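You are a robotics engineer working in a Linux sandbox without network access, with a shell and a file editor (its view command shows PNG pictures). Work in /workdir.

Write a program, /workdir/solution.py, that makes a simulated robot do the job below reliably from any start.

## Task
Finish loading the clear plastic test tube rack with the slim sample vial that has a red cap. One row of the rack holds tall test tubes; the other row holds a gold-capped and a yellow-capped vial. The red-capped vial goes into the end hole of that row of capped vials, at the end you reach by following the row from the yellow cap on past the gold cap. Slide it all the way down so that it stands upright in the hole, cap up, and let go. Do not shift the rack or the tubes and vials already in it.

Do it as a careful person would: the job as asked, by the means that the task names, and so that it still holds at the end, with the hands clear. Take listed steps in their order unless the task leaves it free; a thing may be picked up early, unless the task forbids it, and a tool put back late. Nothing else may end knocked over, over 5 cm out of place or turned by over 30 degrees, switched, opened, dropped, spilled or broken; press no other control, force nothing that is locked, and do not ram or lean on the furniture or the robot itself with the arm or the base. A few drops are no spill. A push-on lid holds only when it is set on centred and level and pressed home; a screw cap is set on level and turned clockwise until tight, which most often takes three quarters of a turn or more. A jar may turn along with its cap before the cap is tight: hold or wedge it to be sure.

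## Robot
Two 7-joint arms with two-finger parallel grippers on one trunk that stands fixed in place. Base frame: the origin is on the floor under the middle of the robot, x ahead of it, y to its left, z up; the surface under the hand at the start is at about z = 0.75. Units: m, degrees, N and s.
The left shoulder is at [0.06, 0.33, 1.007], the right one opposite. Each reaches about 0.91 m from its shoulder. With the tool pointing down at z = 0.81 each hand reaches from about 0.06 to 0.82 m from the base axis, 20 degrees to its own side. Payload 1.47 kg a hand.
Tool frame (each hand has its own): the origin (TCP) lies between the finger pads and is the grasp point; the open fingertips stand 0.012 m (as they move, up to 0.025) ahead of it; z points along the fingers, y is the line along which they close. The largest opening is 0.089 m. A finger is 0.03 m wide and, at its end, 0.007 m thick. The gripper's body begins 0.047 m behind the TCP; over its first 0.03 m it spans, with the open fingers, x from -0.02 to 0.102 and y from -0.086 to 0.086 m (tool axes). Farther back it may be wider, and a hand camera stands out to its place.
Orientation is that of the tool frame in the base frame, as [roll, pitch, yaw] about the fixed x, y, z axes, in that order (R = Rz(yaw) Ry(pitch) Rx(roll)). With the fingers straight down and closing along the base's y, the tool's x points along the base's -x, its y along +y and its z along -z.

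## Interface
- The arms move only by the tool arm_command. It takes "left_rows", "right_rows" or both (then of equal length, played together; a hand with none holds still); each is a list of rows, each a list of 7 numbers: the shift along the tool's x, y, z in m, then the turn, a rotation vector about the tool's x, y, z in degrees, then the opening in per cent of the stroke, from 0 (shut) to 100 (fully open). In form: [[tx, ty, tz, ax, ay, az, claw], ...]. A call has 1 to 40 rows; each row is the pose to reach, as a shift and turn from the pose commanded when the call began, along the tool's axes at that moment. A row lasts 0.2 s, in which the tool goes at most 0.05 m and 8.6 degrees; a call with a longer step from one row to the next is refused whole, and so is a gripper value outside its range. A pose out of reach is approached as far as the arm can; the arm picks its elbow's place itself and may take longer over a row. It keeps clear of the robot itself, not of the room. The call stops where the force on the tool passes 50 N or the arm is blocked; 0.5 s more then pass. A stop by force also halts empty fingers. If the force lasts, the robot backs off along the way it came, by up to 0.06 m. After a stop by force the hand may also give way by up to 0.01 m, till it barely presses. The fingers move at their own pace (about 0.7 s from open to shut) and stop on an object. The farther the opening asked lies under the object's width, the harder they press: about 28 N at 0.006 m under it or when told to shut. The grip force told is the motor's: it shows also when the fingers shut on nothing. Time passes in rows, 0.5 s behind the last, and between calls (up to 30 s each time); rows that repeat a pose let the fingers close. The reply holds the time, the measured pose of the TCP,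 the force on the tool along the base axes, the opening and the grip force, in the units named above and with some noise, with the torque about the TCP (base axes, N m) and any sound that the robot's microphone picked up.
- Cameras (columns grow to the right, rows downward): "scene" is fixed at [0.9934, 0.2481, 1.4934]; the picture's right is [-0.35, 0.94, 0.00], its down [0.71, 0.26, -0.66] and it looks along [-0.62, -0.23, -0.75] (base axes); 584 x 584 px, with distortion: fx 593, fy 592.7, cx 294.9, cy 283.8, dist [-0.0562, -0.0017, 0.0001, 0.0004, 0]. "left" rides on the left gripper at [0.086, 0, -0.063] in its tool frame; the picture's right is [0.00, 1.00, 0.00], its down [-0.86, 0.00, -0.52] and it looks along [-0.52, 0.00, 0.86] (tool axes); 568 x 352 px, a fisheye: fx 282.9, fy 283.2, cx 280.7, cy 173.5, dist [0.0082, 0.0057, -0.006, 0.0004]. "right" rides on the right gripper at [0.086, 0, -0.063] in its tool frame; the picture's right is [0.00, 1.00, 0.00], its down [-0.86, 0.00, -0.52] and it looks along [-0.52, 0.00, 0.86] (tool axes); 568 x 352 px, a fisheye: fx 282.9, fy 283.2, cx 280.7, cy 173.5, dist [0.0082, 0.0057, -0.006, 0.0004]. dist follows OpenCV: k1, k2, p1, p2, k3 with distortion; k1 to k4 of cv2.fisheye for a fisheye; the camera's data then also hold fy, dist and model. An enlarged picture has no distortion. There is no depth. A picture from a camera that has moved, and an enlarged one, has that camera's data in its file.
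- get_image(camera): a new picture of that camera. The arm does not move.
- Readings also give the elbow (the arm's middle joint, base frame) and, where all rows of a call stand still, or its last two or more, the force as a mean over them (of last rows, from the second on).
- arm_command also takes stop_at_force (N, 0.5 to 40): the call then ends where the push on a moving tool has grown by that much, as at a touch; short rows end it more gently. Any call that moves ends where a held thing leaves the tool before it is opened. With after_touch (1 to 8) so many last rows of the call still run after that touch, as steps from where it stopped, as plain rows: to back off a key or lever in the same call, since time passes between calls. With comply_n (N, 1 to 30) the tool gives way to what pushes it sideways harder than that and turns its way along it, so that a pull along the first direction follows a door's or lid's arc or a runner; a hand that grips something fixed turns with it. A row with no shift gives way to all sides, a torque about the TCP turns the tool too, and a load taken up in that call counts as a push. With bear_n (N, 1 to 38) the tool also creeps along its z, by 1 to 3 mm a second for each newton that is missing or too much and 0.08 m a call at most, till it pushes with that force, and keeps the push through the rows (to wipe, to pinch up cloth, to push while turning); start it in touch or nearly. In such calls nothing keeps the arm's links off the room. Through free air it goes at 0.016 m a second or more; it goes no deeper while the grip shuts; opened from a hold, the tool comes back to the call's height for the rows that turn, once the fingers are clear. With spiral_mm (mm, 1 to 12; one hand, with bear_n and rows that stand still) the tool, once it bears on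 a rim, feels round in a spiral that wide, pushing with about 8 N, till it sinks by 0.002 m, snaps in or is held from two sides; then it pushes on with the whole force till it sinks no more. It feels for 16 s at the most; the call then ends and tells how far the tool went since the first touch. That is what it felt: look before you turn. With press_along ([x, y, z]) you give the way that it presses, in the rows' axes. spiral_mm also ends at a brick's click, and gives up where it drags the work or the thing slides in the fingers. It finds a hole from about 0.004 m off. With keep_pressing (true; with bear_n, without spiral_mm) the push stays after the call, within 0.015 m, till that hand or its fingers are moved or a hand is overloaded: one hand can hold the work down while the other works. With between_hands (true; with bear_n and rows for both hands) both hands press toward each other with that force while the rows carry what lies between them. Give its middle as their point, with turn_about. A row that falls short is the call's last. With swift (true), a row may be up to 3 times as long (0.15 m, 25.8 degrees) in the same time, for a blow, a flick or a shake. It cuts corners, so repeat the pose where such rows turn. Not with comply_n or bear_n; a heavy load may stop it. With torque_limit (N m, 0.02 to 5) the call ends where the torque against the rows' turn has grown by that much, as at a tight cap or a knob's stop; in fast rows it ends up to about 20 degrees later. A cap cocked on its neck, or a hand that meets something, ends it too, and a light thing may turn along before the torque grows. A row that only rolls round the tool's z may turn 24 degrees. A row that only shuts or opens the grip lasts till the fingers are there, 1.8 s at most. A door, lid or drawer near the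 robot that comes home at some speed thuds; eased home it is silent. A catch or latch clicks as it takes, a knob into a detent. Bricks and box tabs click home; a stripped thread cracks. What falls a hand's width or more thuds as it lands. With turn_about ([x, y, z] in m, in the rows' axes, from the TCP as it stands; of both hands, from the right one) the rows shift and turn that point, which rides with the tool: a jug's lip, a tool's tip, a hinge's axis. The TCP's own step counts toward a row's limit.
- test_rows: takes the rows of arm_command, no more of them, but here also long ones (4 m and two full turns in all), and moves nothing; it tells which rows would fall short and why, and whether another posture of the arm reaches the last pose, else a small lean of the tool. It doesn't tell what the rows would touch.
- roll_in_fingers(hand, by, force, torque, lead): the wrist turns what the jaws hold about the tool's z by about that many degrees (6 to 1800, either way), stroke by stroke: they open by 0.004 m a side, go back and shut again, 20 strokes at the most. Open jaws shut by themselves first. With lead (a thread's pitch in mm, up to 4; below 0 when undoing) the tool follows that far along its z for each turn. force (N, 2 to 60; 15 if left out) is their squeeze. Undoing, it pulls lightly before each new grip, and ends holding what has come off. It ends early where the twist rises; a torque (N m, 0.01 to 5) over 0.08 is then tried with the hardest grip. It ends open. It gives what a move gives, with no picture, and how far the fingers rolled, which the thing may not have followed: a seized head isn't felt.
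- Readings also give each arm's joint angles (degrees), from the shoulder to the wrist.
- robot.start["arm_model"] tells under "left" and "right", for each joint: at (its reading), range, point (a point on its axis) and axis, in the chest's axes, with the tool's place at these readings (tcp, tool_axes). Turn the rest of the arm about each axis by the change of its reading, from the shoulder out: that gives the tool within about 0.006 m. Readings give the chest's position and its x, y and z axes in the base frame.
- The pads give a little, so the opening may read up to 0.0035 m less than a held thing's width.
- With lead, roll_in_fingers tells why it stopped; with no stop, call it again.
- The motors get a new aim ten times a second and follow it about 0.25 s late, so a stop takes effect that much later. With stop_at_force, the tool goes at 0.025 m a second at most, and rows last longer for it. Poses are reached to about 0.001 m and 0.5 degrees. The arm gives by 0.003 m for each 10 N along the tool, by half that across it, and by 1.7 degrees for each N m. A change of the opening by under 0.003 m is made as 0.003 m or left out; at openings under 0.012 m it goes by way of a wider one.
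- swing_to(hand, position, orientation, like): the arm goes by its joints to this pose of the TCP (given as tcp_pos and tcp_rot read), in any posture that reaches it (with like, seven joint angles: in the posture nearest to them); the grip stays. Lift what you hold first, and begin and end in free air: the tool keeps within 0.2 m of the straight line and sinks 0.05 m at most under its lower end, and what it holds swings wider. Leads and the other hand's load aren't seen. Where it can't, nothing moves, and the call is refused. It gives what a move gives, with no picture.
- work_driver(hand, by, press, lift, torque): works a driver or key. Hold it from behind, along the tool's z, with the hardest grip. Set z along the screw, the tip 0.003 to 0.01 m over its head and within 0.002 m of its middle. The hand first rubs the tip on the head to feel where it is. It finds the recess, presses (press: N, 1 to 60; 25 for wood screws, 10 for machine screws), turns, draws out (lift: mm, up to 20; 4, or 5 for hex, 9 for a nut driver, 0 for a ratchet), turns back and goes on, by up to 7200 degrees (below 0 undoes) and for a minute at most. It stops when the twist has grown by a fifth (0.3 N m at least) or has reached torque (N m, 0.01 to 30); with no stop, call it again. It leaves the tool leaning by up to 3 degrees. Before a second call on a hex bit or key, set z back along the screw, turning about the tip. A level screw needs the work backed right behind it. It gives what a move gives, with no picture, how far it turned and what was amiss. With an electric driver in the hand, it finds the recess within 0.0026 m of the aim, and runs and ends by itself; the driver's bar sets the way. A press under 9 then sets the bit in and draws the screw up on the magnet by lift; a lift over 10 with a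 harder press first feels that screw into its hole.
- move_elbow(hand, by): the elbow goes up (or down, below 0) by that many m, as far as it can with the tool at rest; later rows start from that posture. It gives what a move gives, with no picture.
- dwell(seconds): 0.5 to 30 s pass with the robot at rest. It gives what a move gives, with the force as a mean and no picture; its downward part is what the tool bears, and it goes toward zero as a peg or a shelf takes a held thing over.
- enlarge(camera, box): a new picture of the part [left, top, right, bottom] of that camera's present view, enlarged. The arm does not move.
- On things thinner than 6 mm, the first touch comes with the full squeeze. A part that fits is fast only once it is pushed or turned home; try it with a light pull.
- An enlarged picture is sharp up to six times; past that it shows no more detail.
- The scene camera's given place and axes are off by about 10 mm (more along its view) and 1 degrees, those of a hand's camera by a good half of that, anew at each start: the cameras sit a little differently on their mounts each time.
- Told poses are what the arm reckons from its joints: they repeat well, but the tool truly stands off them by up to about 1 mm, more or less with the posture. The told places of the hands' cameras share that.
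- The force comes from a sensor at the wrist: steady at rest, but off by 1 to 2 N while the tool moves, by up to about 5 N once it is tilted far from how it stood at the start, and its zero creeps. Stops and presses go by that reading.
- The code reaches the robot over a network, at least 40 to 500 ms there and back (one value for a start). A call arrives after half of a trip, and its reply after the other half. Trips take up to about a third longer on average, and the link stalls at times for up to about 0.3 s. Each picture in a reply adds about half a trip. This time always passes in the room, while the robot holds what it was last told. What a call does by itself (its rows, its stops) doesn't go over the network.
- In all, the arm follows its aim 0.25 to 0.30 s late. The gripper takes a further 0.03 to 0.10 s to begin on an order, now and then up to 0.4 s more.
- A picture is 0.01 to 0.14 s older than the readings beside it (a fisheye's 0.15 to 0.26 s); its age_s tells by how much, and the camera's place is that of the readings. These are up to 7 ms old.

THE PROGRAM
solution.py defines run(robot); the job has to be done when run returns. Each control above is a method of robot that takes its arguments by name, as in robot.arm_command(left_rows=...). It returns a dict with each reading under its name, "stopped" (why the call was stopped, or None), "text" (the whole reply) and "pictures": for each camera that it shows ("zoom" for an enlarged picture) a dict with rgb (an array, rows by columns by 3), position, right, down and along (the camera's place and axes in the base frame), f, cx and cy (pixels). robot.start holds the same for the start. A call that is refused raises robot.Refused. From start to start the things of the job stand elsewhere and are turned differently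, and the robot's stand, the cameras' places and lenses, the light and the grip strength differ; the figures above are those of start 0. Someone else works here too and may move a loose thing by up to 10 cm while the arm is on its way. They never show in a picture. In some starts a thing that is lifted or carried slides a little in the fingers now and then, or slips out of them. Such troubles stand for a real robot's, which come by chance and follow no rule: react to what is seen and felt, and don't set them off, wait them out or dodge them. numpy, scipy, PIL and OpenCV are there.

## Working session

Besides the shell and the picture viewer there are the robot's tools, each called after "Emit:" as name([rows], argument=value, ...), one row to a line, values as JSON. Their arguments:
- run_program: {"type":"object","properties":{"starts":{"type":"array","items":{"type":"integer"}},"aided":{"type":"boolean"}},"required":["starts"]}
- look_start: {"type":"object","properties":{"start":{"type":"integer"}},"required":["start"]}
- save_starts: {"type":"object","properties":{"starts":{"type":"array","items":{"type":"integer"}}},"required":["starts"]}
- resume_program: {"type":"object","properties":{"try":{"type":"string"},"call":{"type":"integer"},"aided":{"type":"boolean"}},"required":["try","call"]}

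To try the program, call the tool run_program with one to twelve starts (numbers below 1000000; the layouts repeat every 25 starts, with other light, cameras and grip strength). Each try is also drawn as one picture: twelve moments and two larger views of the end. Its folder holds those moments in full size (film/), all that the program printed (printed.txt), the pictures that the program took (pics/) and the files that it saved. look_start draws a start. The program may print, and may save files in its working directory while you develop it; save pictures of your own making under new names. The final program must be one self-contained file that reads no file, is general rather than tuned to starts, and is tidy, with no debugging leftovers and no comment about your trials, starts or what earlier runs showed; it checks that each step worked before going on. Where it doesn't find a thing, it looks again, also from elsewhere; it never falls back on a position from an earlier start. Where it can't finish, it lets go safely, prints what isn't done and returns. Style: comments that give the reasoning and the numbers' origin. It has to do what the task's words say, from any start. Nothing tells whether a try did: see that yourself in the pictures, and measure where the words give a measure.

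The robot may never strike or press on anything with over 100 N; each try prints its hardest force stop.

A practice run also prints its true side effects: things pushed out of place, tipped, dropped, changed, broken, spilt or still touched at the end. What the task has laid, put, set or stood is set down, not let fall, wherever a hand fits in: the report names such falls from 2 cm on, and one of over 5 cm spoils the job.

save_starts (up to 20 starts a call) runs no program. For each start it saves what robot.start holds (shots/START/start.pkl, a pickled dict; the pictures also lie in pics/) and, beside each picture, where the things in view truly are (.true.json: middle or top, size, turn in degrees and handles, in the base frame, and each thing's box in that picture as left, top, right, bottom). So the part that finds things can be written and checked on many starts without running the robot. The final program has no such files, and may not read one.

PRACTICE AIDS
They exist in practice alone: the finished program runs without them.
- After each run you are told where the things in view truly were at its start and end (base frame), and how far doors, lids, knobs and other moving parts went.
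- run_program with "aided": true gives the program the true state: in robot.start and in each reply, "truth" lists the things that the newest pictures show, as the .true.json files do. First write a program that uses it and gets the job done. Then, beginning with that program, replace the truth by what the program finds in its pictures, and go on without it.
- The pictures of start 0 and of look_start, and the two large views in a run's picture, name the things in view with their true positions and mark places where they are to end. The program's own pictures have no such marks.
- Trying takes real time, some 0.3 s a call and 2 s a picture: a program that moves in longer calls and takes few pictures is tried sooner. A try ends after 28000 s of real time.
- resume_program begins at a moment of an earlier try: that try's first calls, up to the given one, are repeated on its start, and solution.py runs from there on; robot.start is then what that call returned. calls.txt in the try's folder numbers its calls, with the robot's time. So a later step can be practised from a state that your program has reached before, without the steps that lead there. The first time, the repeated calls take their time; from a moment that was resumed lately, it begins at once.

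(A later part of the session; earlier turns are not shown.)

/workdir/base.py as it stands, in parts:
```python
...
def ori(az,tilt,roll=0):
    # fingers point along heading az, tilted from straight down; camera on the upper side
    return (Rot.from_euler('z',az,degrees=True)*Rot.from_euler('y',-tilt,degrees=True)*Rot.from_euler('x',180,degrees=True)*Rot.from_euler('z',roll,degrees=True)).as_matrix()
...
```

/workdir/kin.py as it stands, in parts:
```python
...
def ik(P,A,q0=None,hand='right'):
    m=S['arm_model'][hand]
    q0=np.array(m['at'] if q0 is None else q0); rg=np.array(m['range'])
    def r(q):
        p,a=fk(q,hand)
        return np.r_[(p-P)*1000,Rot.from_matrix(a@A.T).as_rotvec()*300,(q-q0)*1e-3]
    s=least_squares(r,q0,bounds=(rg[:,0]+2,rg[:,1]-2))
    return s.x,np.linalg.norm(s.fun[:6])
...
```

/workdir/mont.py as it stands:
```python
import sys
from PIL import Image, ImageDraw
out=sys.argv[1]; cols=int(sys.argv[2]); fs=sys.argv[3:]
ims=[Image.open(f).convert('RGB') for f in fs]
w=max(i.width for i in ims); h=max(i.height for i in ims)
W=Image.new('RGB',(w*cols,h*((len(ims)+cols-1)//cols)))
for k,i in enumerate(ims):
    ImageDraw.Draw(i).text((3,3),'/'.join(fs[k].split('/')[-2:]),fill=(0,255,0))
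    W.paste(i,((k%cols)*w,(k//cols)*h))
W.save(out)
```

View /workdir/pics/a.png

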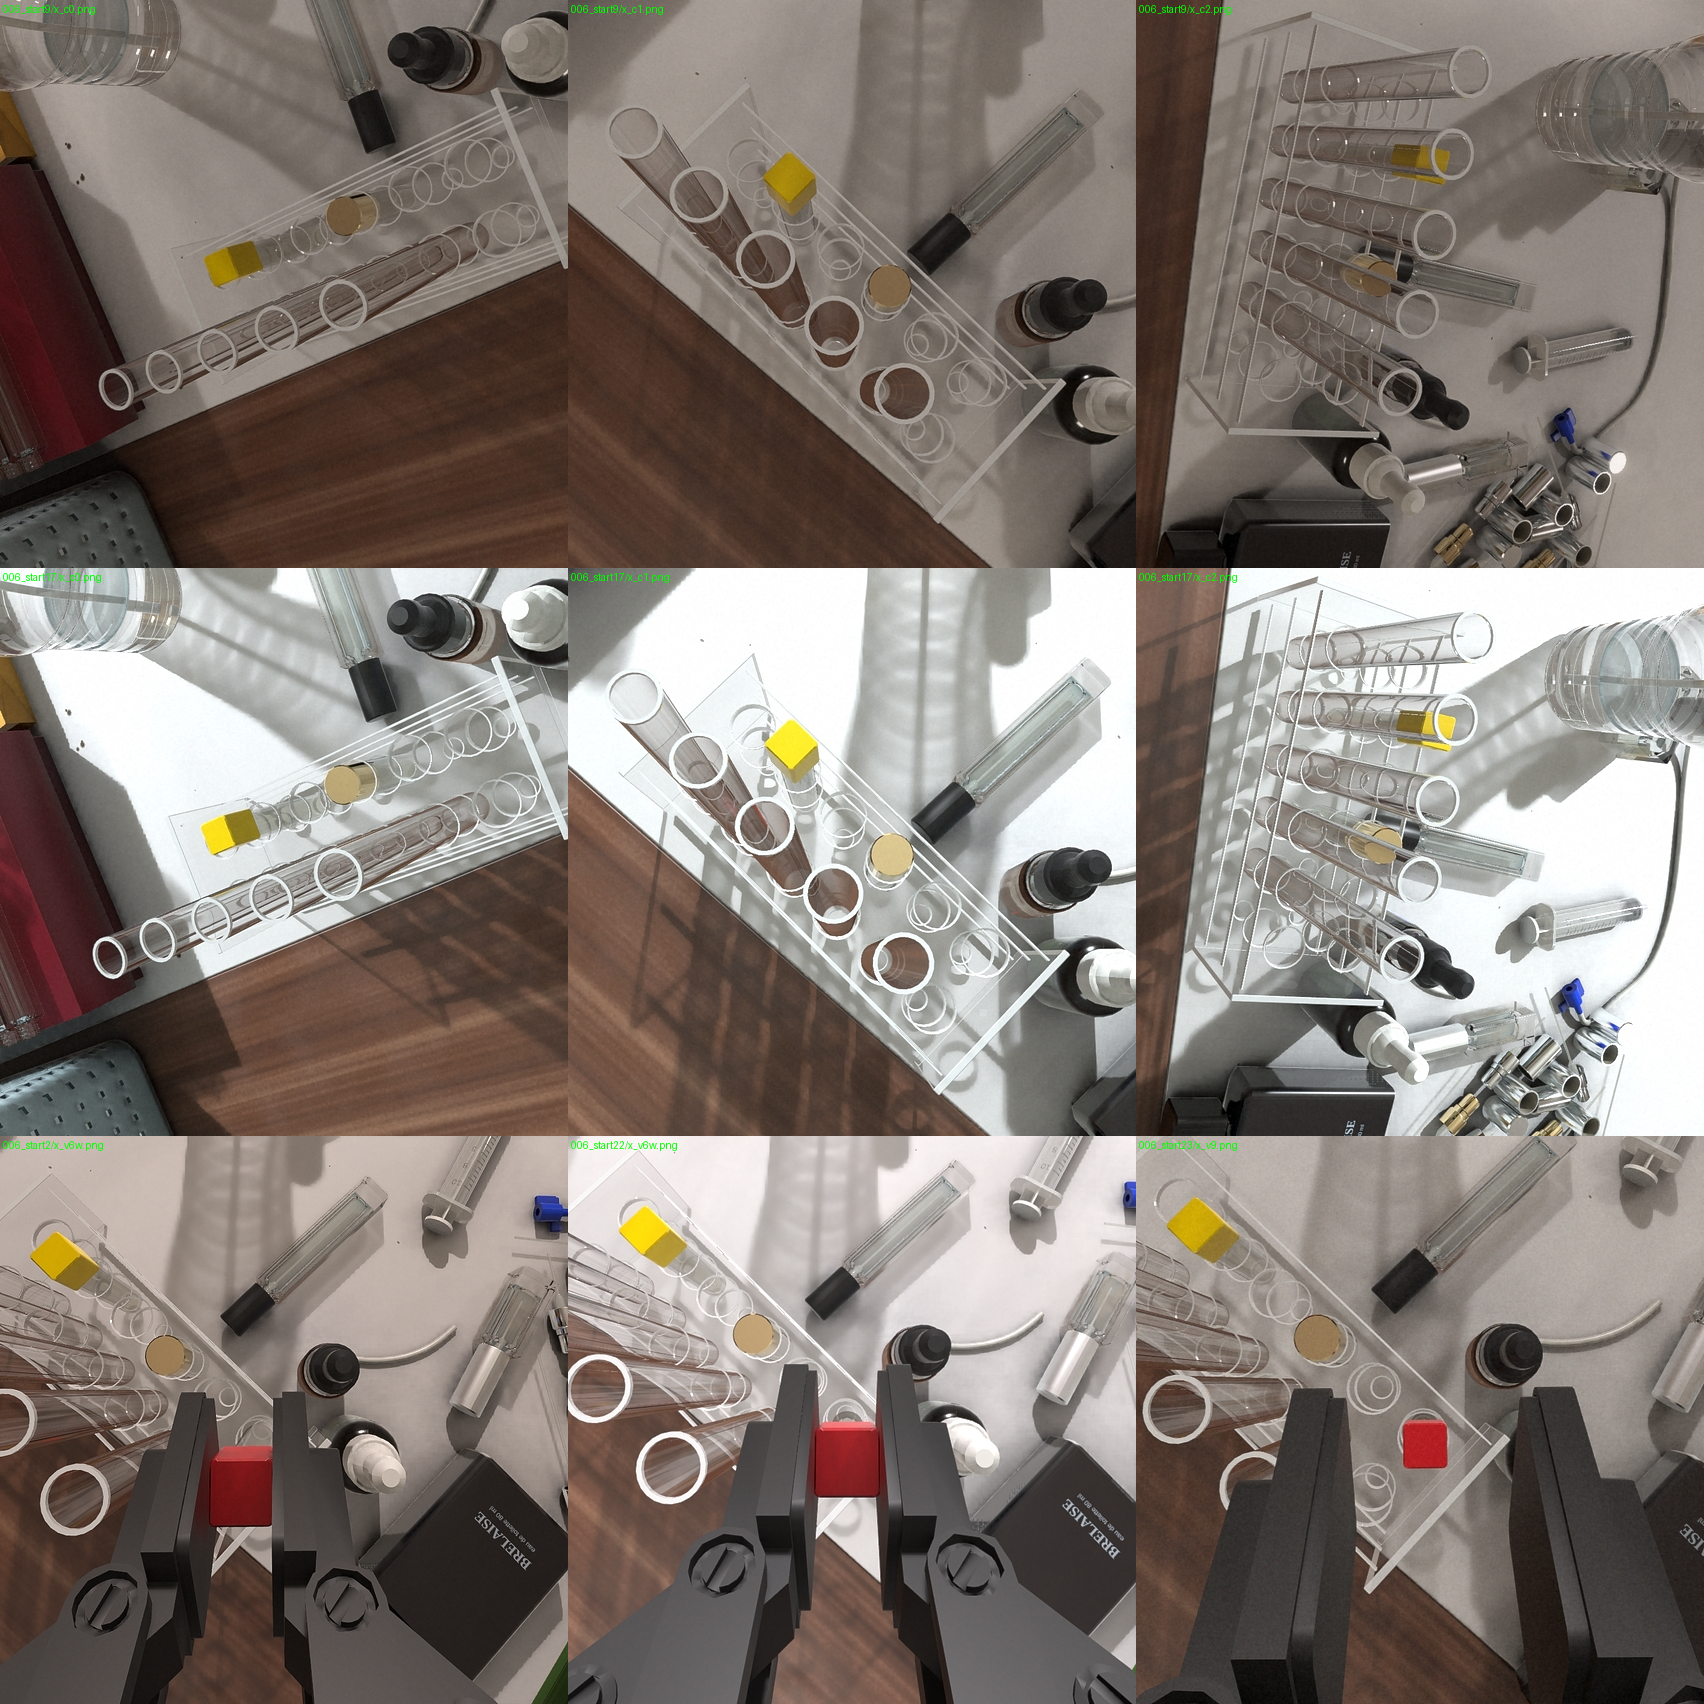

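```bash
cd /workdir; cat > geo.py <<'E'
import pickle,numpy as np,cv2,sys
from scipy.spatial.transform import Rotation as Rot
from scipy.optimize import least_squares
from scipy import ndimage as ndi
np.set_printoptions(precision=2,suppress=True,linewidth=160)
for s in (1,2,17,22):
    L=pickle.load(open(f'runs/006_start{s}/log.pkl','rb'))
    out=[]
    for n,o in L:
        if n[0] in 'cv':
            p=list(o['pictures'].values())[0]; P,R=o['pose']
            A=np.array([p['right'],p['down'],p['along']]).T
            out.append(np.r_[R.T@(p['position']-P)*1000,Rot.from_matrix(R.T@A@Rot.from_euler('ZX',[90,-31],degrees=True).as_matrix().T).as_rotvec(degrees=True)])
    out=np.array(out); print(s,out.mean(0),out.std(0))
    if s==1: print(out[:9])
print([k for k in o],)
E
python3 geo.py
cat > k2.py <<'E'
from kin import *
from base import ori
np.set_printoptions(precision=0,suppress=True,linewidth=150)
q0=[0,50,35,70,-30,25,0]
for h in [(0.769,0.085)]:
  for z in (0.85,0.95,1.0):
    for tilt,az in ((35,40),(35,45),(35,50),(33,45),(30,45)):
        q,e=ik(np.array([*h,z]),ori(az,tilt),q0); print(h,z,tilt,az,round(e,1),q)
E
python3 k2.py
```

```text
1 [ 86.61   1.19 -62.68   0.03  -0.16  -0.  ] [0.48 0.49 0.25 0.04 0.03 0.03]
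[[ 87.55   0.22 -62.47   0.05  -0.2   -0.06]
 [ 87.47   0.09 -62.66   0.05  -0.19  -0.08]
 [ 86.09   1.82 -62.73   0.04  -0.12   0.06]
 [ 85.47   0.73 -63.3   -0.03  -0.11   0.  ]
 [ 86.64   1.11 -62.41   0.05  -0.18  -0.01]
 [ 86.64   1.16 -62.41   0.03  -0.16   0.04]
 [ 86.67   1.03 -62.52   0.04  -0.15   0.03]
 [ 86.72   1.5  -62.35   0.08  -0.14  -0.01]
 [ 86.78   1.49 -62.42   0.07  -0.14  -0.02]]
2 [ 86.03   1.15 -63.25  -0.08  -0.18   0.04] [0.61 0.51 0.26 0.05 0.05 0.04]
17 [ 84.72  -1.07 -63.92   0.01  -0.16   0.1 ] [0.65 0.94 0.33 0.03 0.05 0.03]
22 [ 85.66  -1.06 -63.5   -0.01  -0.17   0.02] [0.5  0.54 0.35 0.05 0.05 0.05]
['stopped', 'text', '2.47 times; it has an f, cx and cy of its own', 'truth', 'pictures', 'pose']
(0.769, 0.085) 0.85 35 40 0.0 [ 13.  65.  31.  56. -31.  31.   1.]
(0.769, 0.085) 0.85 35 45 0.0 [ 11.  67.  34.  55. -30.  32.  -6.]
(0.769, 0.085) 0.85 35 50 0.0 [ 10.  68.  38.  53. -29.  34. -14.]
(0.769, 0.085) 0.85 33 45 0.0 [ 13.  68.  34.  51. -30.  36.  -7.]
(0.769, 0.085) 0.85 30 45 0.0 [ 15.  70.  34.  44. -29.  43.  -8.]
(0.769, 0.085) 0.95 35 40 0.0 [ 13.  59.  34.  51. -29.  42.  -1.]
(0.769, 0.085) 0.95 35 45 0.0 [ 12.  60.  37.  49. -28.  43.  -8.]
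(0.769, 0.085) 0.95 35 50 0.0 [ 11.  62.  39.  46. -26.  46. -15.]
(0.769, 0.085) 0.95 33 45 0.0 [ 14.  62.  36.  44. -27.  48.  -9.]
(0.769, 0.085) 0.95 30 45 0.0 [ 20.  68.  33.  29. -25.  58. -11.]
(0.769, 0.085) 1.0 35 40 0.0 [ 15.  59.  35.  43. -28.  50.  -2.]
(0.769, 0.085) 1.0 35 45 0.0 [ 15.  60.  37.  40. -26.  52.  -9.]
(0.769, 0.085) 1.0 35 50 0.0 [ 15.  63.  39.  35. -25.  55. -17.]
(0.769, 0.085) 1.0 33 45 0.0 [ 20.  65.  34.  28. -24.  59. -12.]
(0.769, 0.085) 1.0 30 45 7.9 [ 26.  65.   9.  23.   0.  62. -17.]
```

```bash
cd /workdir; cat > per.py <<'E'
import cv2
import numpy as np
from scipy import ndimage
from scipy.optimize import least_squares
from scipy.spatial.transform import Rotation

TABLE_Z=0.75
PITCH=0.025
RIM_Z, RIM_R, RIM_W = 0.157, 0.0069, 0.0012
UP=np.array([0,0,1.])
def turn(v): return Rotation.from_rotvec(v).as_matrix()

class View:
    def __init__(self, picture):
        self.data=picture
        self.rgb=picture['rgb'].astype(np.float32)
        self.told_place=np.array(picture['position'],float)
        self.told_axes=Rotation.from_matrix(np.column_stack([picture[k] for k in ('right','down','along')])).as_matrix()
        self.focal=np.array([picture['f'],picture.get('fy',picture['f'])])
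        self.centre=np.array([picture['cx'],picture['cy']])
        self.correct(np.zeros(6))
    def correct(self,mount):
        self.place=self.told_place+self.told_axes@mount[:3]
        self.axes=self.told_axes@turn(mount[3:])
        return self
    def project(self,points):
        local=(np.asarray(points)-self.place)@self.axes
        flat=local[...,:2]/np.maximum(local[...,2:],1e-6)
        k=self.data.get('dist')
        r=np.maximum(np.linalg.norm(flat,axis=-1,keepdims=True),1e-9)
        if self.data.get('model')=='fisheye':
            a=np.arctan(r)
            flat=flat/r*a*np.polyval([*k[::-1],1],a*a)
        elif k is not None:
            flat=flat*np.polyval([k[4],k[1],k[0],1],np.minimum(r*r,2))
        return self.centre+self.focal*flat

def sample(img,px):
    return ndimage.map_coordinates(img,[px[...,1],px[...,0]],order=1,cval=np.nan)

def plan_view(view,z,middle,half,cell):
    s=np.arange(-half,half,cell)
    g=np.stack([*np.meshgrid(middle[0]+s,middle[1]+s),np.full((len(s),len(s)),z)],-1)
    px=view.project(g).astype(np.float32)
    return cv2.remap(view.rgb,px[...,0],px[...,1],cv2.INTER_LINEAR,borderMode=cv2.BORDER_REPLICATE),g

def find_rims(view,middle,half,cell=0.001,dbg=False):
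    img,g=plan_view(view,TABLE_Z+RIM_Z,middle,half,cell)
    grey=np.log(img.min(-1)+20)
    def shifted(a,d):
        return cv2.warpAffine(a,np.float32([[1,0,-d[0]/cell],[0,1,-d[1]/cell]]),a.shape[::-1])
    grey=cv2.GaussianBlur(grey,(0,0),0.0004/cell)
    ring=np.zeros_like(grey)
    for a in np.arange(24)*np.pi/12:
        n=np.array([np.cos(a),np.sin(a)])
        ridge=grey-np.maximum(shifted(grey,0.002*n),shifted(grey,-0.002*n))
        ring+=np.sqrt(np.clip(shifted(ridge,RIM_R*n),0,0.3))/24
    wide=cv2.dilate(ring,np.ones((int(0.005/cell)|1,)*2))
    best=(0,)
    ys,xs=np.nonzero((ring==wide)&(ring>0.3*ring.max()))
    yaw=np.radians(np.arange(0,180,1.5))
    steps=np.arange(-2,3)[:,None,None]*np.array([np.cos(yaw),np.sin(yaw)]).T*PITCH/cell
    px=np.stack([xs,ys],-1)[:,None,None]+steps
    sc=np.nan_to_num(sample(wide,px))
    sc=np.exp(np.log(sc+1e-3).mean(1))
    i,j=np.unravel_index(sc.argmax(),sc.shape)
    pts=[]
    r=int(0.003/cell)
    for x,y in np.round(px[i,:,j]).astype(int):
        w=ring[max(y-r,0):y+r+1,max(x-r,0):x+r+1]; dy,dx=np.unravel_index(w.argmax(),w.shape)
        pts.append(g[max(y-r,0)+dy,max(x-r,0)+dx])
    pts=np.array(pts)
    far=np.hypot(xs-xs[i],ys-ys[i])*cell>0.01
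    off=np.abs((np.stack([xs-xs[i],ys-ys[i]],-1))@[-np.sin(yaw[j]),np.cos(yaw[j])])*cell>0.005
    return pts,sc.max(),sc[far].max(),sc[off].max()
E
cat > t1.py <<'E'
from per import *
import pickle,json,time
np.set_printoptions(precision=1,suppress=True,linewidth=160)
def hole(s): return np.array([t for t in json.load(open(f'shots/{s%25}/pics/000_scene.true.json'))['things'] if 'hole' in t['name']][0]['top'])
if __name__=='__main__':
  for s in range(25):
    d=pickle.load(open(f'shots/{s}/start.pkl','rb')); t=time.time()
    pts,a,b,c=find_rims(View(d['pictures']['scene']),[0.6,0],0.45)
    print(s,(pts.mean(0)-hole(s)-[-0.024,0.077,0.15])*1000,round(a,3),round(b,3),round(c,3),round(time.time()-t,1))
  for s in (1,2,9,15,17,22,23,24):
    L=dict(pickle.load(open(f'runs/006_start{s}/log.pkl','rb')))
    for n in('s0z','c0','c1','c2'):
        pts,a,b,c=find_rims(View(L[n]['pictures']['zoom']),hole(s)+[-0.024,0.077,0],0.1,0.0005)
        print(s,n,(pts.mean(0)-hole(s)-[-0.024,0.077,0.15])*1000,round(a,2),round(b,2),round(c,2),end=' | ')
    print()
E
python3 t1.py
```

```text
0 [-20.  -8.   0.] 0.471 0.306 0.189 0.2
1 [ 6.  -3.2  0. ] 0.527 0.344 0.19 0.2
2 [ 2.6 -5.4  0. ] 0.532 0.334 0.148 0.2
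3 [ -6.2 -13.8   0. ] 0.531 0.366 0.174 0.2
4 [-14.4   1.    0. ] 0.51 0.403 0.145 0.2
5 [-30.2 -11.    0. ] 0.536 0.337 0.191 0.2
6 [-9.   8.2  0. ] 0.548 0.362 0.191 0.2
7 [-2.2  2.4  0. ] 0.543 0.327 0.196 0.2
8 [ 25.6 -27.    0. ] 0.441 0.306 0.192 0.2
9 [ 10.2 -15.    0. ] 0.496 0.317 0.177 0.2
10 [ 3.6 23.8  0. ] 0.502 0.327 0.212 0.2
11 [  0.8 -10.4   0. ] 0.541 0.365 0.202 0.2
12 [ 12.2 -24.    0. ] 0.535 0.366 0.238 0.2
13 [-5.4 23.6  0. ] 0.533 0.341 0.173 0.2
14 [  1.4 -16.    0. ] 0.531 0.363 0.215 0.2
15 [9.4 3.4 0. ] 0.541 0.358 0.169 0.2
16 [ 4.6 20.   0. ] 0.363 0.28 0.158 0.2
17 [ 3.6 10.   0. ] 0.544 0.363 0.209 0.2
18 [-12.    8.4   0. ] 0.381 0.251 0.176 0.2
19 [-21.2  -4.6   0. ] 0.355 0.221 0.119 0.2
20 [-0.8 -9.8  0. ] 0.546 0.373 0.215 0.2
21 [-5.8 11.   0. ] 0.549 0.357 0.204 0.2
22 [ 7.  -7.2  0. ] 0.523 0.394 0.147 0.2
23 [-4.8  6.8  0. ] 0.508 0.334 0.159 0.2
24 [-13.4  -6.2   0. ] 0.519 0.336 0.179 0.2
1 s0z [ 6.5 -3.5  0. ] 0.55 0.38 0.25 | 1 c0 [-7.4 -1.1  0. ] 0.43 0.32 0.2 | 1 c1 [-1.6 -6.5  0. ] 0.26 0.25 0.18 | 1 c2 [ 7.  -4.8  0. ] 0.28 0.28 0.19 | 
2 s0z [ 2.7 -5.4  0. ] 0.55 0.36 0.22 | 2 c0 [ 1.6 12.1  0. ] 0.39 0.3 0.1 | 2 c1 [-8.8  4.4  0. ] 0.3 0.28 0.19 | 2 c2 [-13.9 -30.9   0. ] 0.32 0.3 0.17 | 
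9 s0z [ 10.4 -14.7   0. ] 0.55 0.35 0.22 | 9 c0 [-1.4 -0.4  0. ] 0.44 0.32 0.11 | 9 c1 [2.4 0.3 0. ] 0.31 0.28 0.18 | 9 c2 [3.6 2.4 0. ] 0.39 0.34 0.2 | 
15 s0z [9.4 3.4 0. ] 0.55 0.38 0.23 | 15 c0 [-0.4 -5.8  0. ] 0.38 0.28 0.1 | 15 c1 [  2.8 -26.    0. ] 0.31 0.28 0.19 | 15 c2 [ -0.9 -22.6   0. ] 0.3 0.26 0.18 | 
17 s0z [ 3.6 10.2  0. ] 0.55 0.38 0.25 | 17 c0 [-3.2 -0.7  0. ] 0.39 0.3 0.1 | 17 c1 [ -2.9 -26.    0. ] 0.28 0.25 0.2 | 17 c2 [ -2.3 -23.1   0. ] 0.29 0.26 0.19 | 
22 s0z [ 6.8 -6.6  0. ] 0.54 0.41 0.21 | 22 c0 [1.5 1.8 0. ] 0.4 0.3 0.1 | 22 c1 [-0.  5.  0.] 0.33 0.3 0.2 | 22 c2 [-3.8  3.8  0. ] 0.35 0.34 0.18 | 
23 s0z [-4.6  6.4  0. ] 0.55 0.37 0.22 | Traceback (most recent call last):
  File "/workdir/t1.py", line 13, in <module>
    pts,a,b,c=find_rims(View(L[n]['pictures']['zoom']),hole(s)+[-0.024,0.077,0],0.1,0.0005)
              ~~~~~~~~~^^^^^^^^^^^^^^^^^^^^^^^^^^^^^^^^^^^^^^^^^^^^^^^^^^^^^^^^^^^^^^^^^^^^
  File "/workdir/per.py", line 75, in find_rims
    return pts,sc.max(),sc[far].max(),sc[off].max()
                                      ~~~~~~~~~~~^^
    return umr_maximum(a, axis, None, out, keepdims, initial, where)
ValueError: zero-size array to reduction operation maximum which has no identity
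```

```bash
cd /workdir; cat > per.py <<'E'
import cv2
import numpy as np
from scipy import ndimage
from scipy.optimize import least_squares
from scipy.spatial.transform import Rotation

TABLE_Z=0.75
PITCH=0.025
ROW_GAP=0.030
RIM=(0.1565, 0.0069, 0.0012)
PLATES=[(0.059,0.0088,0.0009),(0.032,0.0088,0.0009),(0.007,0.0045,0.0009)]
YELLOW_Z=0.092
UP=np.array([0,0,1.])
def turn(v): return Rotation.from_rotvec(v).as_matrix()

class View:
    def __init__(self, picture):
        self.data=picture
        self.rgb=picture['rgb'].astype(np.float32)
        self.told_place=np.array(picture['position'],float)
        self.told_axes=Rotation.from_matrix(np.column_stack([picture[k] for k in ('right','down','along')])).as_matrix()
        self.focal=np.array([picture['f'],picture.get('fy',picture['f'])])
        self.centre=np.array([picture['cx'],picture['cy']])
        self.correct(np.zeros(6))
    def correct(self,mount):
        self.place=self.told_place+self.told_axes@mount[:3]
        self.axes=self.told_axes@turn(mount[3:])
        return self
    def project(self,points):
        local=(np.asarray(points)-self.place)@self.axes
        flat=local[...,:2]/np.maximum(local[...,2:],1e-6)
        k=self.data.get('dist')
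        r=np.maximum(np.linalg.norm(flat,axis=-1,keepdims=True),1e-9)
        if self.data.get('model')=='fisheye':
            a=np.arctan(r)
            flat=flat/r*a*np.polyval([*k[::-1],1],a*a)
        elif k is not None:
            flat=flat*np.polyval([k[4],k[1],k[0],1],np.minimum(r*r,2))
        return self.centre+self.focal*flat

def sample(img,px):
    return ndimage.map_coordinates(img,[px[...,1],px[...,0]],order=1,cval=np.nan)

def plan_view(view,z,middle,half,cell):
    s=np.arange(-half,half,cell)
    g=np.stack([*np.meshgrid(middle[0]+s,middle[1]+s),np.full((len(s),len(s)),z)],-1)
    px=view.project(g).astype(np.float32)
    return cv2.remap(view.rgb,px[...,0],px[...,1],cv2.INTER_LINEAR),g

def yellow_spots(view,middle,half,cell=0.001):
    img,g=plan_view(view,TABLE_Z+YELLOW_Z,middle,half,cell)
    r,gr,b=np.moveaxis(img,-1,0)
    mask=(gr>0.72*r)&(gr<1.15*r)&(b<0.4*gr)&(gr>50)
    mask=cv2.morphologyEx(mask.astype(np.uint8),cv2.MORPH_CLOSE,np.ones((3,3)))
    n,lab,st,c=cv2.connectedComponentsWithStats(mask)
    return [(g[lab==i].mean(0),st[i,4]*cell*cell*1e6) for i in range(1,n) if 80e-6<st[i,4]*cell*cell<900e-6]

def rim_map(view,middle,half,cell):
    img,g=plan_view(view,TABLE_Z+RIM[0],middle,half,cell)
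    grey=cv2.GaussianBlur(np.log(img.min(-1)+20),(0,0),0.0004/cell)
    def shifted(a,d):
        return cv2.warpAffine(a,np.float32([[1,0,-d[0]/cell],[0,1,-d[1]/cell]]),a.shape[::-1],borderMode=cv2.BORDER_REPLICATE)
    ring=np.zeros_like(grey)
    for a in np.arange(24)*np.pi/12:
        n=np.array([np.cos(a),np.sin(a)])
        e=np.clip((grey-shifted(grey,0.0015*n))/0.2,-1,1)+np.clip((grey-shifted(grey,-0.0015*n))/0.2,-1,1)
        ring+=shifted(e,RIM[1]*n)/48
    return ring,g

def spot_rack(view,middle,half):
    """rack frame: origin under the yellow cap, x along the rows, y toward the tubes"""
    best=(0,None)
    for spot,area in yellow_spots(view,middle,half):
        cell=0.0005
        ring,g=rim_map(view,spot,0.16,cell)
        wide=cv2.dilate(ring,np.ones((5,5)))
        off=np.arange(-0.007,0.0071,0.001)
        yaw=np.radians(np.arange(0,360,1.5))
        u=np.stack([np.cos(yaw),np.sin(yaw)],-1); v=u[:,::-1]*[-1,1]
        cols=np.arange(-5,6)
        o=np.stack(np.meshgrid(off,off),-1).reshape(-1,2)
        pts=spot[:2]+o[:,None,None]+(ROW_GAP*v)[:,None]+cols[:,None]*PITCH*u[:,None]
        sc=np.nan_to_num(sample(wide,(pts-g[0,0,:2])/cell))
        tot=np.sort(sc,-1)[...,-5:].mean(-1)
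        i,j=np.unravel_index(tot.argmax(),tot.shape)
        if tot[i,j]>best[0]:
            other=np.abs((yaw-yaw[j]+np.pi)%(2*np.pi)-np.pi)>0.3
            best=(tot[i,j],np.array([*(spot[:2]+o[i]),TABLE_Z,yaw[j]]),sc[i,j],tot[:,other].max(),area)
    return best
E
cat > t1.py <<'E'
from per import *
import pickle,json,time
np.set_printoptions(precision=1,suppress=True,linewidth=200)
def hole(s): return np.array([t for t in json.load(open(f'shots/{s%25}/pics/000_scene.true.json'))['things'] if 'hole' in t['name']][0]['top'])
def show(s,n,b):
    if b[1] is None: print(s,n,'NONE'); return
    print(s,n,(b[1][:2]-hole(s)[:2]-[0.007,0.1])*1000,round(np.degrees(b[1][3]),1),round(b[0],2),round(b[3],2),(b[2]*10).round().astype(int),int(b[4]))
if __name__=='__main__':
  for s in range(25):
    d=pickle.load(open(f'shots/{s}/start.pkl','rb')); t=time.time()
    show(s,'sc',spot_rack(View(d['pictures']['scene']),[0.6,0],0.45))
  for s in (1,2,9,15,17,22,23,24):
    L=dict(pickle.load(open(f'runs/006_start{s}/log.pkl','rb')))
    for n in('c0','c1','c2'):
        show(s,n,spot_rack(View(L[n]['pictures']['zoom']),hole(s)+[-0.024,0.077,0],0.1))
E
time python3 t1.py
```

```text
0 sc [-19.7  -7.4] 87.0 0.61 0.26 [0 0 4 7 8 8 4 0 0 0 0] 227
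1 sc [ 6.  -2.9] 85.5 0.96 0.36 [ 0  1 10 10  9  9 10  0  1  1  0] 355
2 sc [ 3.  -5.9] 85.5 0.95 0.33 [ 0  0 10 10 10 10 10  0  1  0  0] 237
3 sc [ -6.5 -14.5] 85.5 0.94 0.35 [ 1  0  9 10 10  9 10  0  0  0  1] 224
4 sc [-14.2   1.1] 87.0 0.81 0.33 [1 0 7 9 9 9 6 2 1 0 1] 206
5 sc [-30.6 -11.5] 87.0 0.94 0.33 [0 0 9 9 9 9 9 0 1 0 2] 350
6 sc [-9.  8.] 85.5 0.96 0.34 [ 1  1 10  9  9 10 10  1  0  0  0] 234
7 sc [-2.2  2.8] 87.0 0.97 0.36 [ 0  0 10 10 10 10 10  0  0  0  0] 309
8 sc [ 26.4 -27.2] 85.5 0.67 0.3 [0 0 4 8 8 9 5 1 1 0 1] 519
9 sc [ 10.2 -15. ] 85.5 0.78 0.35 [0 0 9 9 9 9 4 1 0 0 0] 236
10 sc [ 2.8 24.5] 87.0 0.86 0.3 [0 0 9 8 9 9 8 1 0 0 0] 599
11 sc [  1.4 -10.5] 85.5 0.96 0.38 [ 0  1 10 10 10 10  9  0  0  1  1] 426
12 sc [ 13.  -24.5] 85.5 0.77 0.37 [1 1 4 9 9 9 7 0 0 1 0] 420
13 sc [-5.  23.8] 87.0 0.94 0.33 [ 0  0  9  9 10  9  9  0  1  1  0] 195
14 sc [  1.3 -15.9] 87.0 0.93 0.43 [0 0 9 9 9 9 9 1 0 0 0] 324
15 sc [9.3 3.3] 87.0 0.97 0.36 [ 0  0 10 10 10 10 10  0  1  1  0] 291
16 sc [ 4.8 21.5] 87.0 0.6 0.25 [0 1 6 7 6 6 5 0 0 0 0] 650
17 sc [3.9 9.1] 85.5 0.94 0.39 [ 1  1 10  9 10  9  9  0  0  0  0] 260
18 sc [-10.9   7.9] 85.5 0.78 0.34 [1 0 8 6 8 8 8 0 0 0 0] 175
19 sc [-20.7  -5.2] 85.5 0.66 0.21 [0 0 7 6 6 7 7 0 0 0 0] 162
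20 sc [ -0.2 -10.1] 85.5 0.98 0.39 [ 1  0 10 10 10 10 10  0  1  0  1] 301
21 sc [-5.5 11.1] 87.0 0.98 0.39 [ 0  0 10 10 10 10 10  0  0  0  0] 315
22 sc [ 7.1 -7.6] 85.5 0.94 0.34 [ 1  0  9 10 10  9  9  1  1  1  1] 190
23 sc [-5.5  7.5] 87.0 0.9 0.31 [0 0 9 9 9 9 9 1 1 1 0] 406
24 sc [-13.9  -6.5] 87.0 0.8 0.33 [0 0 8 9 9 9 5 0 0 0 0] 330
1 c0 [-7.1 -1.1] 85.5 0.79 0.3 [ 0  1  8  6  6 10 10  0  1  1  0] 347
1 c1 [-1.2 -6.5] 85.5 0.61 0.26 [0 1 7 6 8 7 3 0 0 0 0] 192
1 c2 [ 7.4 -4.4] 87.0 0.49 0.32 [3 0 4 3 7 7 1 0 0 0 0] 87
2 c0 [ 1.8 12.8] 87.0 0.6 0.3 [2 0 5 6 6 8 6 0 0 0 0] 374
2 c1 [-8.2  3.6] 85.5 0.69 0.29 [1 1 7 8 8 7 5 0 0 0 0] 191
2 c2 NONE
9 c0 [-0.8 -0.8] 85.5 0.82 0.29 [ 1  1  8  7  7  9 10  0  0  1  0] 351
9 c1 [ 2.5 -0.3] 85.5 0.66 0.28 [1 1 7 7 8 8 3 0 0 0 0] 197
9 c2 [4.2 1.7] 85.5 0.75 0.36 [1 1 9 7 9 9 4 0 0 0 0] 103
15 c0 [-0.1 -6.1] 85.5 0.81 0.29 [ 2  2  9  7  6 10 10  0  0  0  0] 327
15 c1 [ 3.7 -0.9] 87.0 0.57 0.27 [0 1 7 7 8 6 0 0 0 0 0] 193
15 c2 [2.2 3.1] 87.0 0.58 0.32 [1 0 8 5 8 7 0 1 0 0 0] 81
17 c0 [-2.9 -0.4] 85.5 0.77 0.31 [ 1  2  9  6  5  9 10  0  1  1  0] 346
17 c1 [-0.7 -2.1] 85.5 0.52 0.25 [1 1 7 7 7 5 0 0 0 0 0] 198
17 c2 NONE
22 c0 [1.5 2.3] 87.0 0.76 0.27 [1 1 7 7 6 9 9 0 0 0 0] 349
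22 c1 [0.6 5.1] 85.5 0.63 0.3 [0 2 5 8 8 7 4 0 0 0 0] 194
22 c2 NONE
23 c0 [-1.8 -1.7] 87.0 0.42 0.27 [2 2 1 4 4 7 5 1 0 1 0] 372
23 c1 [-2.1  2.9] 108.0 0.24 0.23 [1 3 2 4 1 3 1 1 0 0 0] 221
23 c2 [0.3 2. ] 82.5 0.27 0.24 [1 4 1 2 3 4 0 1 0 0 0] 95
24 c0 [1.4 2.8] 87.0 0.78 0.31 [ 1  1  8  6  5  9 10  0  0  0  0] 320
24 c1 [-1.5  1.6] 85.5 0.7 0.29 [1 1 8 8 8 7 4 1 0 0 0] 183
24 c2 NONE
real	0m9.994s
user	0m12.689s
sys	0m1.245s
```

```bash
cd /workdir/runs; python3 ../mont.py ../pics/a.png 3 006_start23/x_c{0,1,2}.png 006_start15/x_c1.png 006_start24/x_c2.png 006_start2/x_c2.png; head -5 006_start23/printed.txt | cut -c1-220
```

```text
go [0.36 0.4  1.1 ] err [ 0.1 -0.3 -0.4] [-0.1 -0.2 -0. ] [48.2, -47.1, -37.2, 123.1, -26.5, 96.5, -162.7] None [0.2, 0.2, -0.1] 0.0887 t 1.4 
    s0z vial [0.322, 0.0, 0.789] -90.0 0 in tool [ 52.9 113.  294.4]
swing [0.667 0.08  1.024] [26.6, 28.5, 10.9, 83.8, -19.3, 34.7, 82.3] None
    c0w vial [0.322, 0.0, 0.789] -90.0 0 in tool [-271.6  326.1   -8. ]
    c0 vial [0.322, 0.0, 0.789] -90.0 0 in tool [-271.6  326.1   -8. ]
```

View /workdir/pics/a.png

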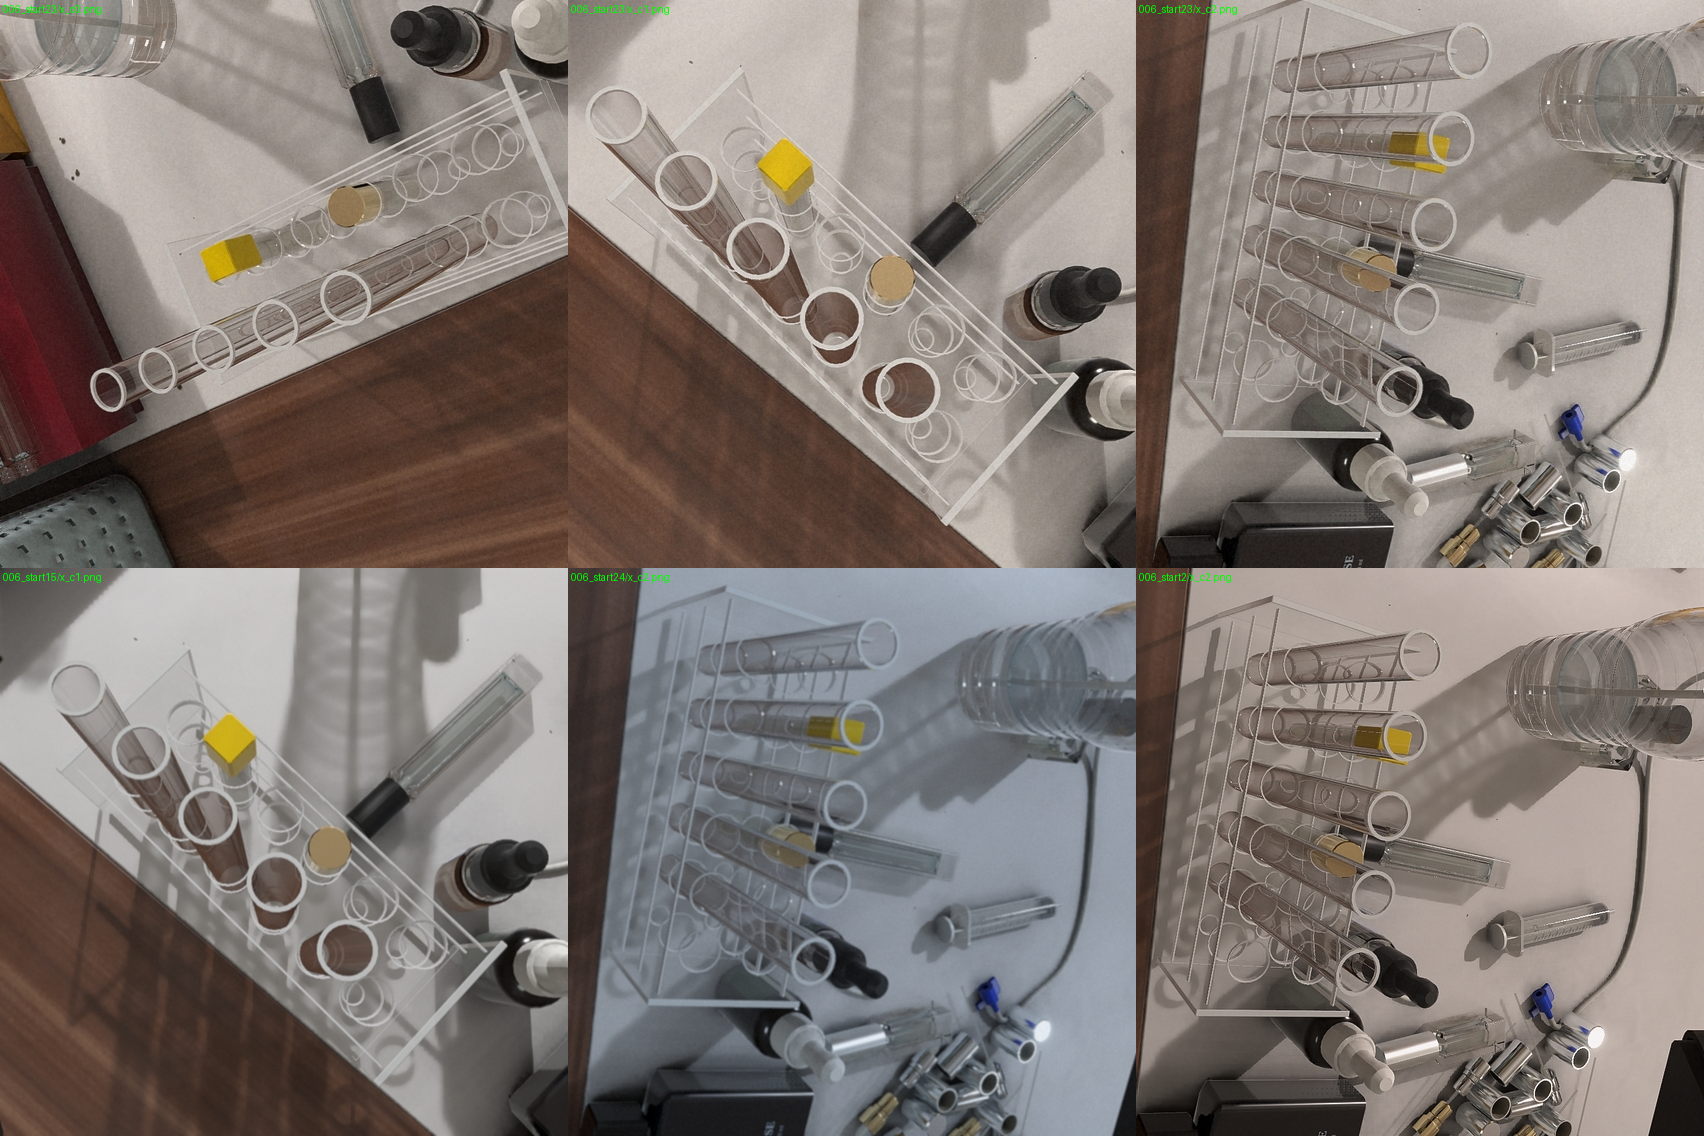

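```bash
cd /workdir; python3 - <<'E'
s=open('per.py').read()
s=s[:s.index('def yellow_spots')]
s+='''
def at_height(view,point,z):
    return view.place+(point-view.place)*(z-view.place[2])/(point[2]-view.place[2])

def yellow_spots(view,middle,half,cell=0.001):
    img,g=plan_view(view,TABLE_Z+YELLOW_Z,middle,half,cell)
    r,gr,b=np.moveaxis(img,-1,0)
    mask=(gr>0.72*r)&(gr<1.15*r)&(b<0.4*gr)&(gr>50)
    mask=cv2.morphologyEx(mask.astype(np.uint8),cv2.MORPH_CLOSE,np.ones((3,3)))
    n,lab,st,c=cv2.connectedComponentsWithStats(mask)
    return [g[lab==i].mean(0) for i in range(1,n) if 80e-6<st[i,4]*cell*cell<1200e-6]

def rim_map(view,z,middle,half,cell):
    img,g=plan_view(view,z,middle,half,cell)
    grey=cv2.GaussianBlur(np.log(img.min(-1)+20),(0,0),0.0004/cell)
    def shifted(a,d):
        return cv2.warpAffine(a,np.float32([[1,0,-d[0]/cell],[0,1,-d[1]/cell]]),a.shape[::-1],borderMode=cv2.BORDER_REPLICATE)
    ring=np.zeros_like(grey)
    for a in np.arange(24)*np.pi/12:
        n=np.array([np.cos(a),np.sin(a)])
        e=np.clip((grey-shifted(grey,0.0015*n))/0.15,-1,1)+np.clip((grey-shifted(grey,-0.0015*n))/0.15,-1,1)
        ring+=shifted(e,RIM[1]*n)/48
    return ring,g

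def spot_rack(view,middle,half):
    best=(0,None)
    cell=0.0005
    off=np.arange(-0.005,0.0051,0.001)
    yaw=np.radians(np.arange(0,360,1.5))
    u=np.stack([np.cos(yaw),np.sin(yaw)],-1); v=u[:,::-1]*[-1,1]
    cols=np.arange(-5,6)
    o=np.stack(np.meshgrid(off,off),-1).reshape(-1,2)
    for seen in yellow_spots(view,middle,half):
      for z in TABLE_Z+(view.place[2]-TABLE_Z-RIM[0])*np.linspace(-0.075,0.075,7):
        spot=at_height(view,seen,z+YELLOW_Z)
        ring,g=rim_map(view,z+RIM[0],spot,0.14,cell)
        wide=cv2.dilate(ring,np.ones((3,3)))
        pts=spot[:2]+o[:,None,None]+(ROW_GAP*v)[:,None]+cols[:,None]*PITCH*u[:,None]
        sc=np.nan_to_num(sample(wide,(pts-g[0,0,:2])/cell))
        tot=np.sort(sc,-1)[...,-5:].mean(-1)
        i,j=np.unravel_index(tot.argmax(),tot.shape)
        if tot[i,j]>best[0]:
            other=np.abs((yaw-yaw[j]+np.pi)%(2*np.pi)-np.pi)>0.3
            best=(tot[i,j],np.array([*(spot[:2]+o[i]),z,yaw[j]]),sc[i,j],tot[:,other].max(),(z-TABLE_Z)*1000)
    return best

def rack_points(rack,local):
    return rack[:3]+local@turn(UP*rack[3]).T

ANG=np.arange(36)*np.pi/18
CIRCLE=np.stack([np.cos(ANG),np.sin(ANG),0*ANG],-1)
def ring_edges(view,rack,rings,reach):
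    """rings: rows x,y,z,r,w -> for each sample: ring idx, angle idx, found pixel, normal, strength, px per m"""
    rings=np.asarray(rings)
    local=rings[:,None,:3]+rings[:,None,3:4]*CIRCLE
    world=rack_points(rack,local)
    px=view.project(world)
    t=np.roll(px,-1,1)-np.roll(px,1,1)
    n=t[...,::-1]*[1,-1]/np.linalg.norm(t,axis=-1,keepdims=True)
    scale=view.focal[0]/((world-view.place)@view.axes[:,2])
    step=0.00005
    s=np.arange(-reach,reach+step/2,step)
    grey=np.log(view.rgb.min(-1)+20)
    gy,gx=[ndimage.gaussian_filter(grey,0.8,order=o) for o in ((1,0),(0,1))]
    def slope(d):
        q=px[...,None,:]+n[...,None,:]*(scale[...,None]*(s+d[:,None,None]))[...,None]
        return np.nan_to_num(sample(gx,q)*n[...,:1]+sample(gy,q)*n[...,1:])
    bar=np.sqrt(np.maximum(slope(-rings[:,4]/2),0)*np.maximum(-slope(rings[:,4]/2),0))
    k=(bar*np.exp(-0.5*(s/reach)**2)).argmax(-1)
    strength=np.take_along_axis(bar,k[...,None],-1)[...,0]
    ok=(k>0)&(k<len(s)-1)&(strength>0.008)
    return ok,local,px+n*(scale*s[k])[...,None],n/scale[...,None],strength
'''
open('per.py','w').write(s)
E
cat > t2.py <<'E'
from per import *
from t1 import hole,show
import per,pickle
np.set_printoptions(precision=2,suppress=True,linewidth=200)
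def mk(g):
    # g: pitch,gap,rimz,rimr,z1,r1,z2,r2,z3,r3
    R=[[c*g[0],g[1],g[2],g[3],0.0012] for c in range(-3,2)]
    for c,row in [(-4,0),(-3,0),(-1,0),(1,0),(-4,1)]:
        for k in range(3): R.append([c*g[0],row*g[1],g[4+2*k],g[5+2*k],0.0009])
    return np.array(R)
g0=np.array([0.025,0.030,0.1565,0.0069,0.059,0.0088,0.032,0.0088,0.007,0.0045])
if __name__=='__main__':
  import sys
  g0=np.array(eval(sys.argv[1]))/1000 if len(sys.argv)>1 else g0
  for s in (1,9,15,22,23):
    L=dict(pickle.load(open(f'runs/006_start{s}/log.pkl','rb')))
    V=[View(L[n]['pictures']['zoom']) for n in('s0z','c0','c1')]
    racks=[]
    for v in V:
        b=spot_rack(v,hole(s)+[-0.024,0.077,0],0.1); racks.append(b[1]); show(s,'',b)
    # per view pose free (rack xyz,yaw + tilt via camera), geometry common; pitch and rim z fixed
    x=np.r_[np.concatenate([np.r_[r,0,0,0] for r in racks]),g0]
    def setv(x,i):
        m=x[7*i+4:7*i+7]; v=V[i].correct(np.r_[0,0,0,m]); return v,x[7*i:7*i+4]
    for it,reach in enumerate((0.002,0.001,0.002,0.0015,0.001,0.0006,0.0005)):
        E=[ring_edges(*setv(x,i),mk(x[-10:]),reach) for i in range(len(V))]
        if it<2:
            for e in E: e[0][5:]=False
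        def res(x):
            R=mk(x[-10:]); loc=R[:,None,:3]+R[:,None,3:4]*CIRCLE; out=[]
            for i,e in enumerate(E):
                v,r=setv(x,i); out.append((((v.project(rack_points(r,loc))-e[2])*e[3]).sum(-1))[e[0]]/0.0001)
                out.append(x[7*i+4:7*i+7]/0.01)
            return np.r_[np.concatenate(out),(x[-10:]-g0)/np.r_[1e-7,.002,1e-7,[.002 if it>=2 else 1e-5]*7]]
        o=least_squares(res,x,loss='cauchy',x_scale=0.001); x=o.x
    print(s,x[-10:]*1000,np.median(np.abs(o.fun)),[e[0].sum() for e in E],np.degrees(x[[3,10,17]]))
    if s==22:
        ims=[]
        for i in range(3):
            v,r=setv(x,i); R=mk(x[-10:]); im=cv2.resize(v.rgb[:568,:568,::-1].astype(np.uint8),None,fx=2,fy=2)
            for p in v.project(rack_points(r,R[:,None,:3]+R[:,None,3:4]*CIRCLE)).reshape(-1,2): cv2.circle(im,tuple(np.round(p*2+.5).astype(int).tolist()),1,(255,0,255),-1)
            ims.append(im)
        cv2.imwrite('pics/a.png',np.hstack([ims[0][200:1000,:900],ims[1][200:1000,400:]]))
E
time python3 t2.py
```

```text
1  [ 6.54 -3.18] 85.5 0.98 0.37 [ 0  1 10 10 10 10 10  0  2  0  0] 0
1  [-6.12 -1.1 ] 85.5 0.79 0.3 [ 0  1  8  7  6  9 10  0  1  1  0] 0
1  [-1.01 -7.64] 85.5 0.76 0.26 [1 0 9 8 8 8 4 0 0 0 0] 4
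1 [ 25.    28.96 156.5    7.1   61.83   8.31  36.26   8.84   6.27   4.73] 0.5283209050400905 [np.int64(491), np.int64(504), np.int64(546)] [85.41 86.05 86.04]
9  [ -9.88 -18.26] 85.5 0.97 0.37 [ 0  0 10 10 10 10 10  0  0  0  0] -20
9  [-0.4  -4.15] 85.5 0.89 0.29 [ 1  1  9  8  8 10  9  0 -1  0  0] 4
9  [ 2.66 -1.51] 85.5 0.81 0.27 [1 0 9 9 9 9 5 0 0 0 0] 4
9 [ 25.    28.96 156.5    7.11  65.27   8.85  36.3    8.84   6.17   4.77] 0.5038001880220685 [np.int64(519), np.int64(595), np.int64(656)] [86.75 85.73 85.8 ]
15  [9.14 3.66] 87.0 0.97 0.39 [ 0  0  9 10 10 10 10  0  0  0  0] 0
15  [ 0.28 -9.31] 85.5 0.84 0.27 [ 0  1  9  7  7 10  9  0  0  0  0] 4
15  [ 3.8 -3.3] 85.5 0.77 0.3 [1 1 8 9 9 8 4 0 0 0 0] 9
15 [ 25.    28.96 156.5    7.1   65.4    8.85  36.25   8.85   6.16   4.74] 0.50508793801383 [np.int64(542), np.int64(548), np.int64(532)] [86.03 85.92 85.98]
22  [14.14 -0.77] 85.5 0.96 0.34 [ 1  0  8 10 10 10 10  1  1  1  0] 24
22  [ 1.83 -2.04] 85.5 0.86 0.29 [ 2  2  8  8  8 10 10  0  1  0  0] 4
22  [0.75 3.79] 85.5 0.81 0.28 [0 0 8 9 9 9 6 0 0 0 0] 4
22 [ 25.    28.96 156.5    7.11  65.25   8.85  36.26   8.84   6.24   4.75] 0.5058061038805044 [np.int64(605), np.int64(570), np.int64(617)] [85.75 86.02 85.91]
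23  [4.6  0.36] 87.0 0.99 0.32 [ 0  1 10 10 10 10 10  1  0  0  0] 11
23  [ -1.18 -10.23] 85.5 0.85 0.31 [ 2  1  9  7  7 10 10  1  2  0  0] 9
23  [ 0.2  -0.91] 87.0 0.73 0.25 [1 0 7 8 9 8 5 1 0 0 0] 14
23 [ 25.    28.94 156.5    7.1   65.28   8.84  36.36   8.84   6.3    4.76] 0.5230573520738843 [np.int64(580), np.int64(594), np.int64(636)] [86.51 86.35 86.52]
real	0m17.949s
user	0m25.829s
sys	0m1.887s
```

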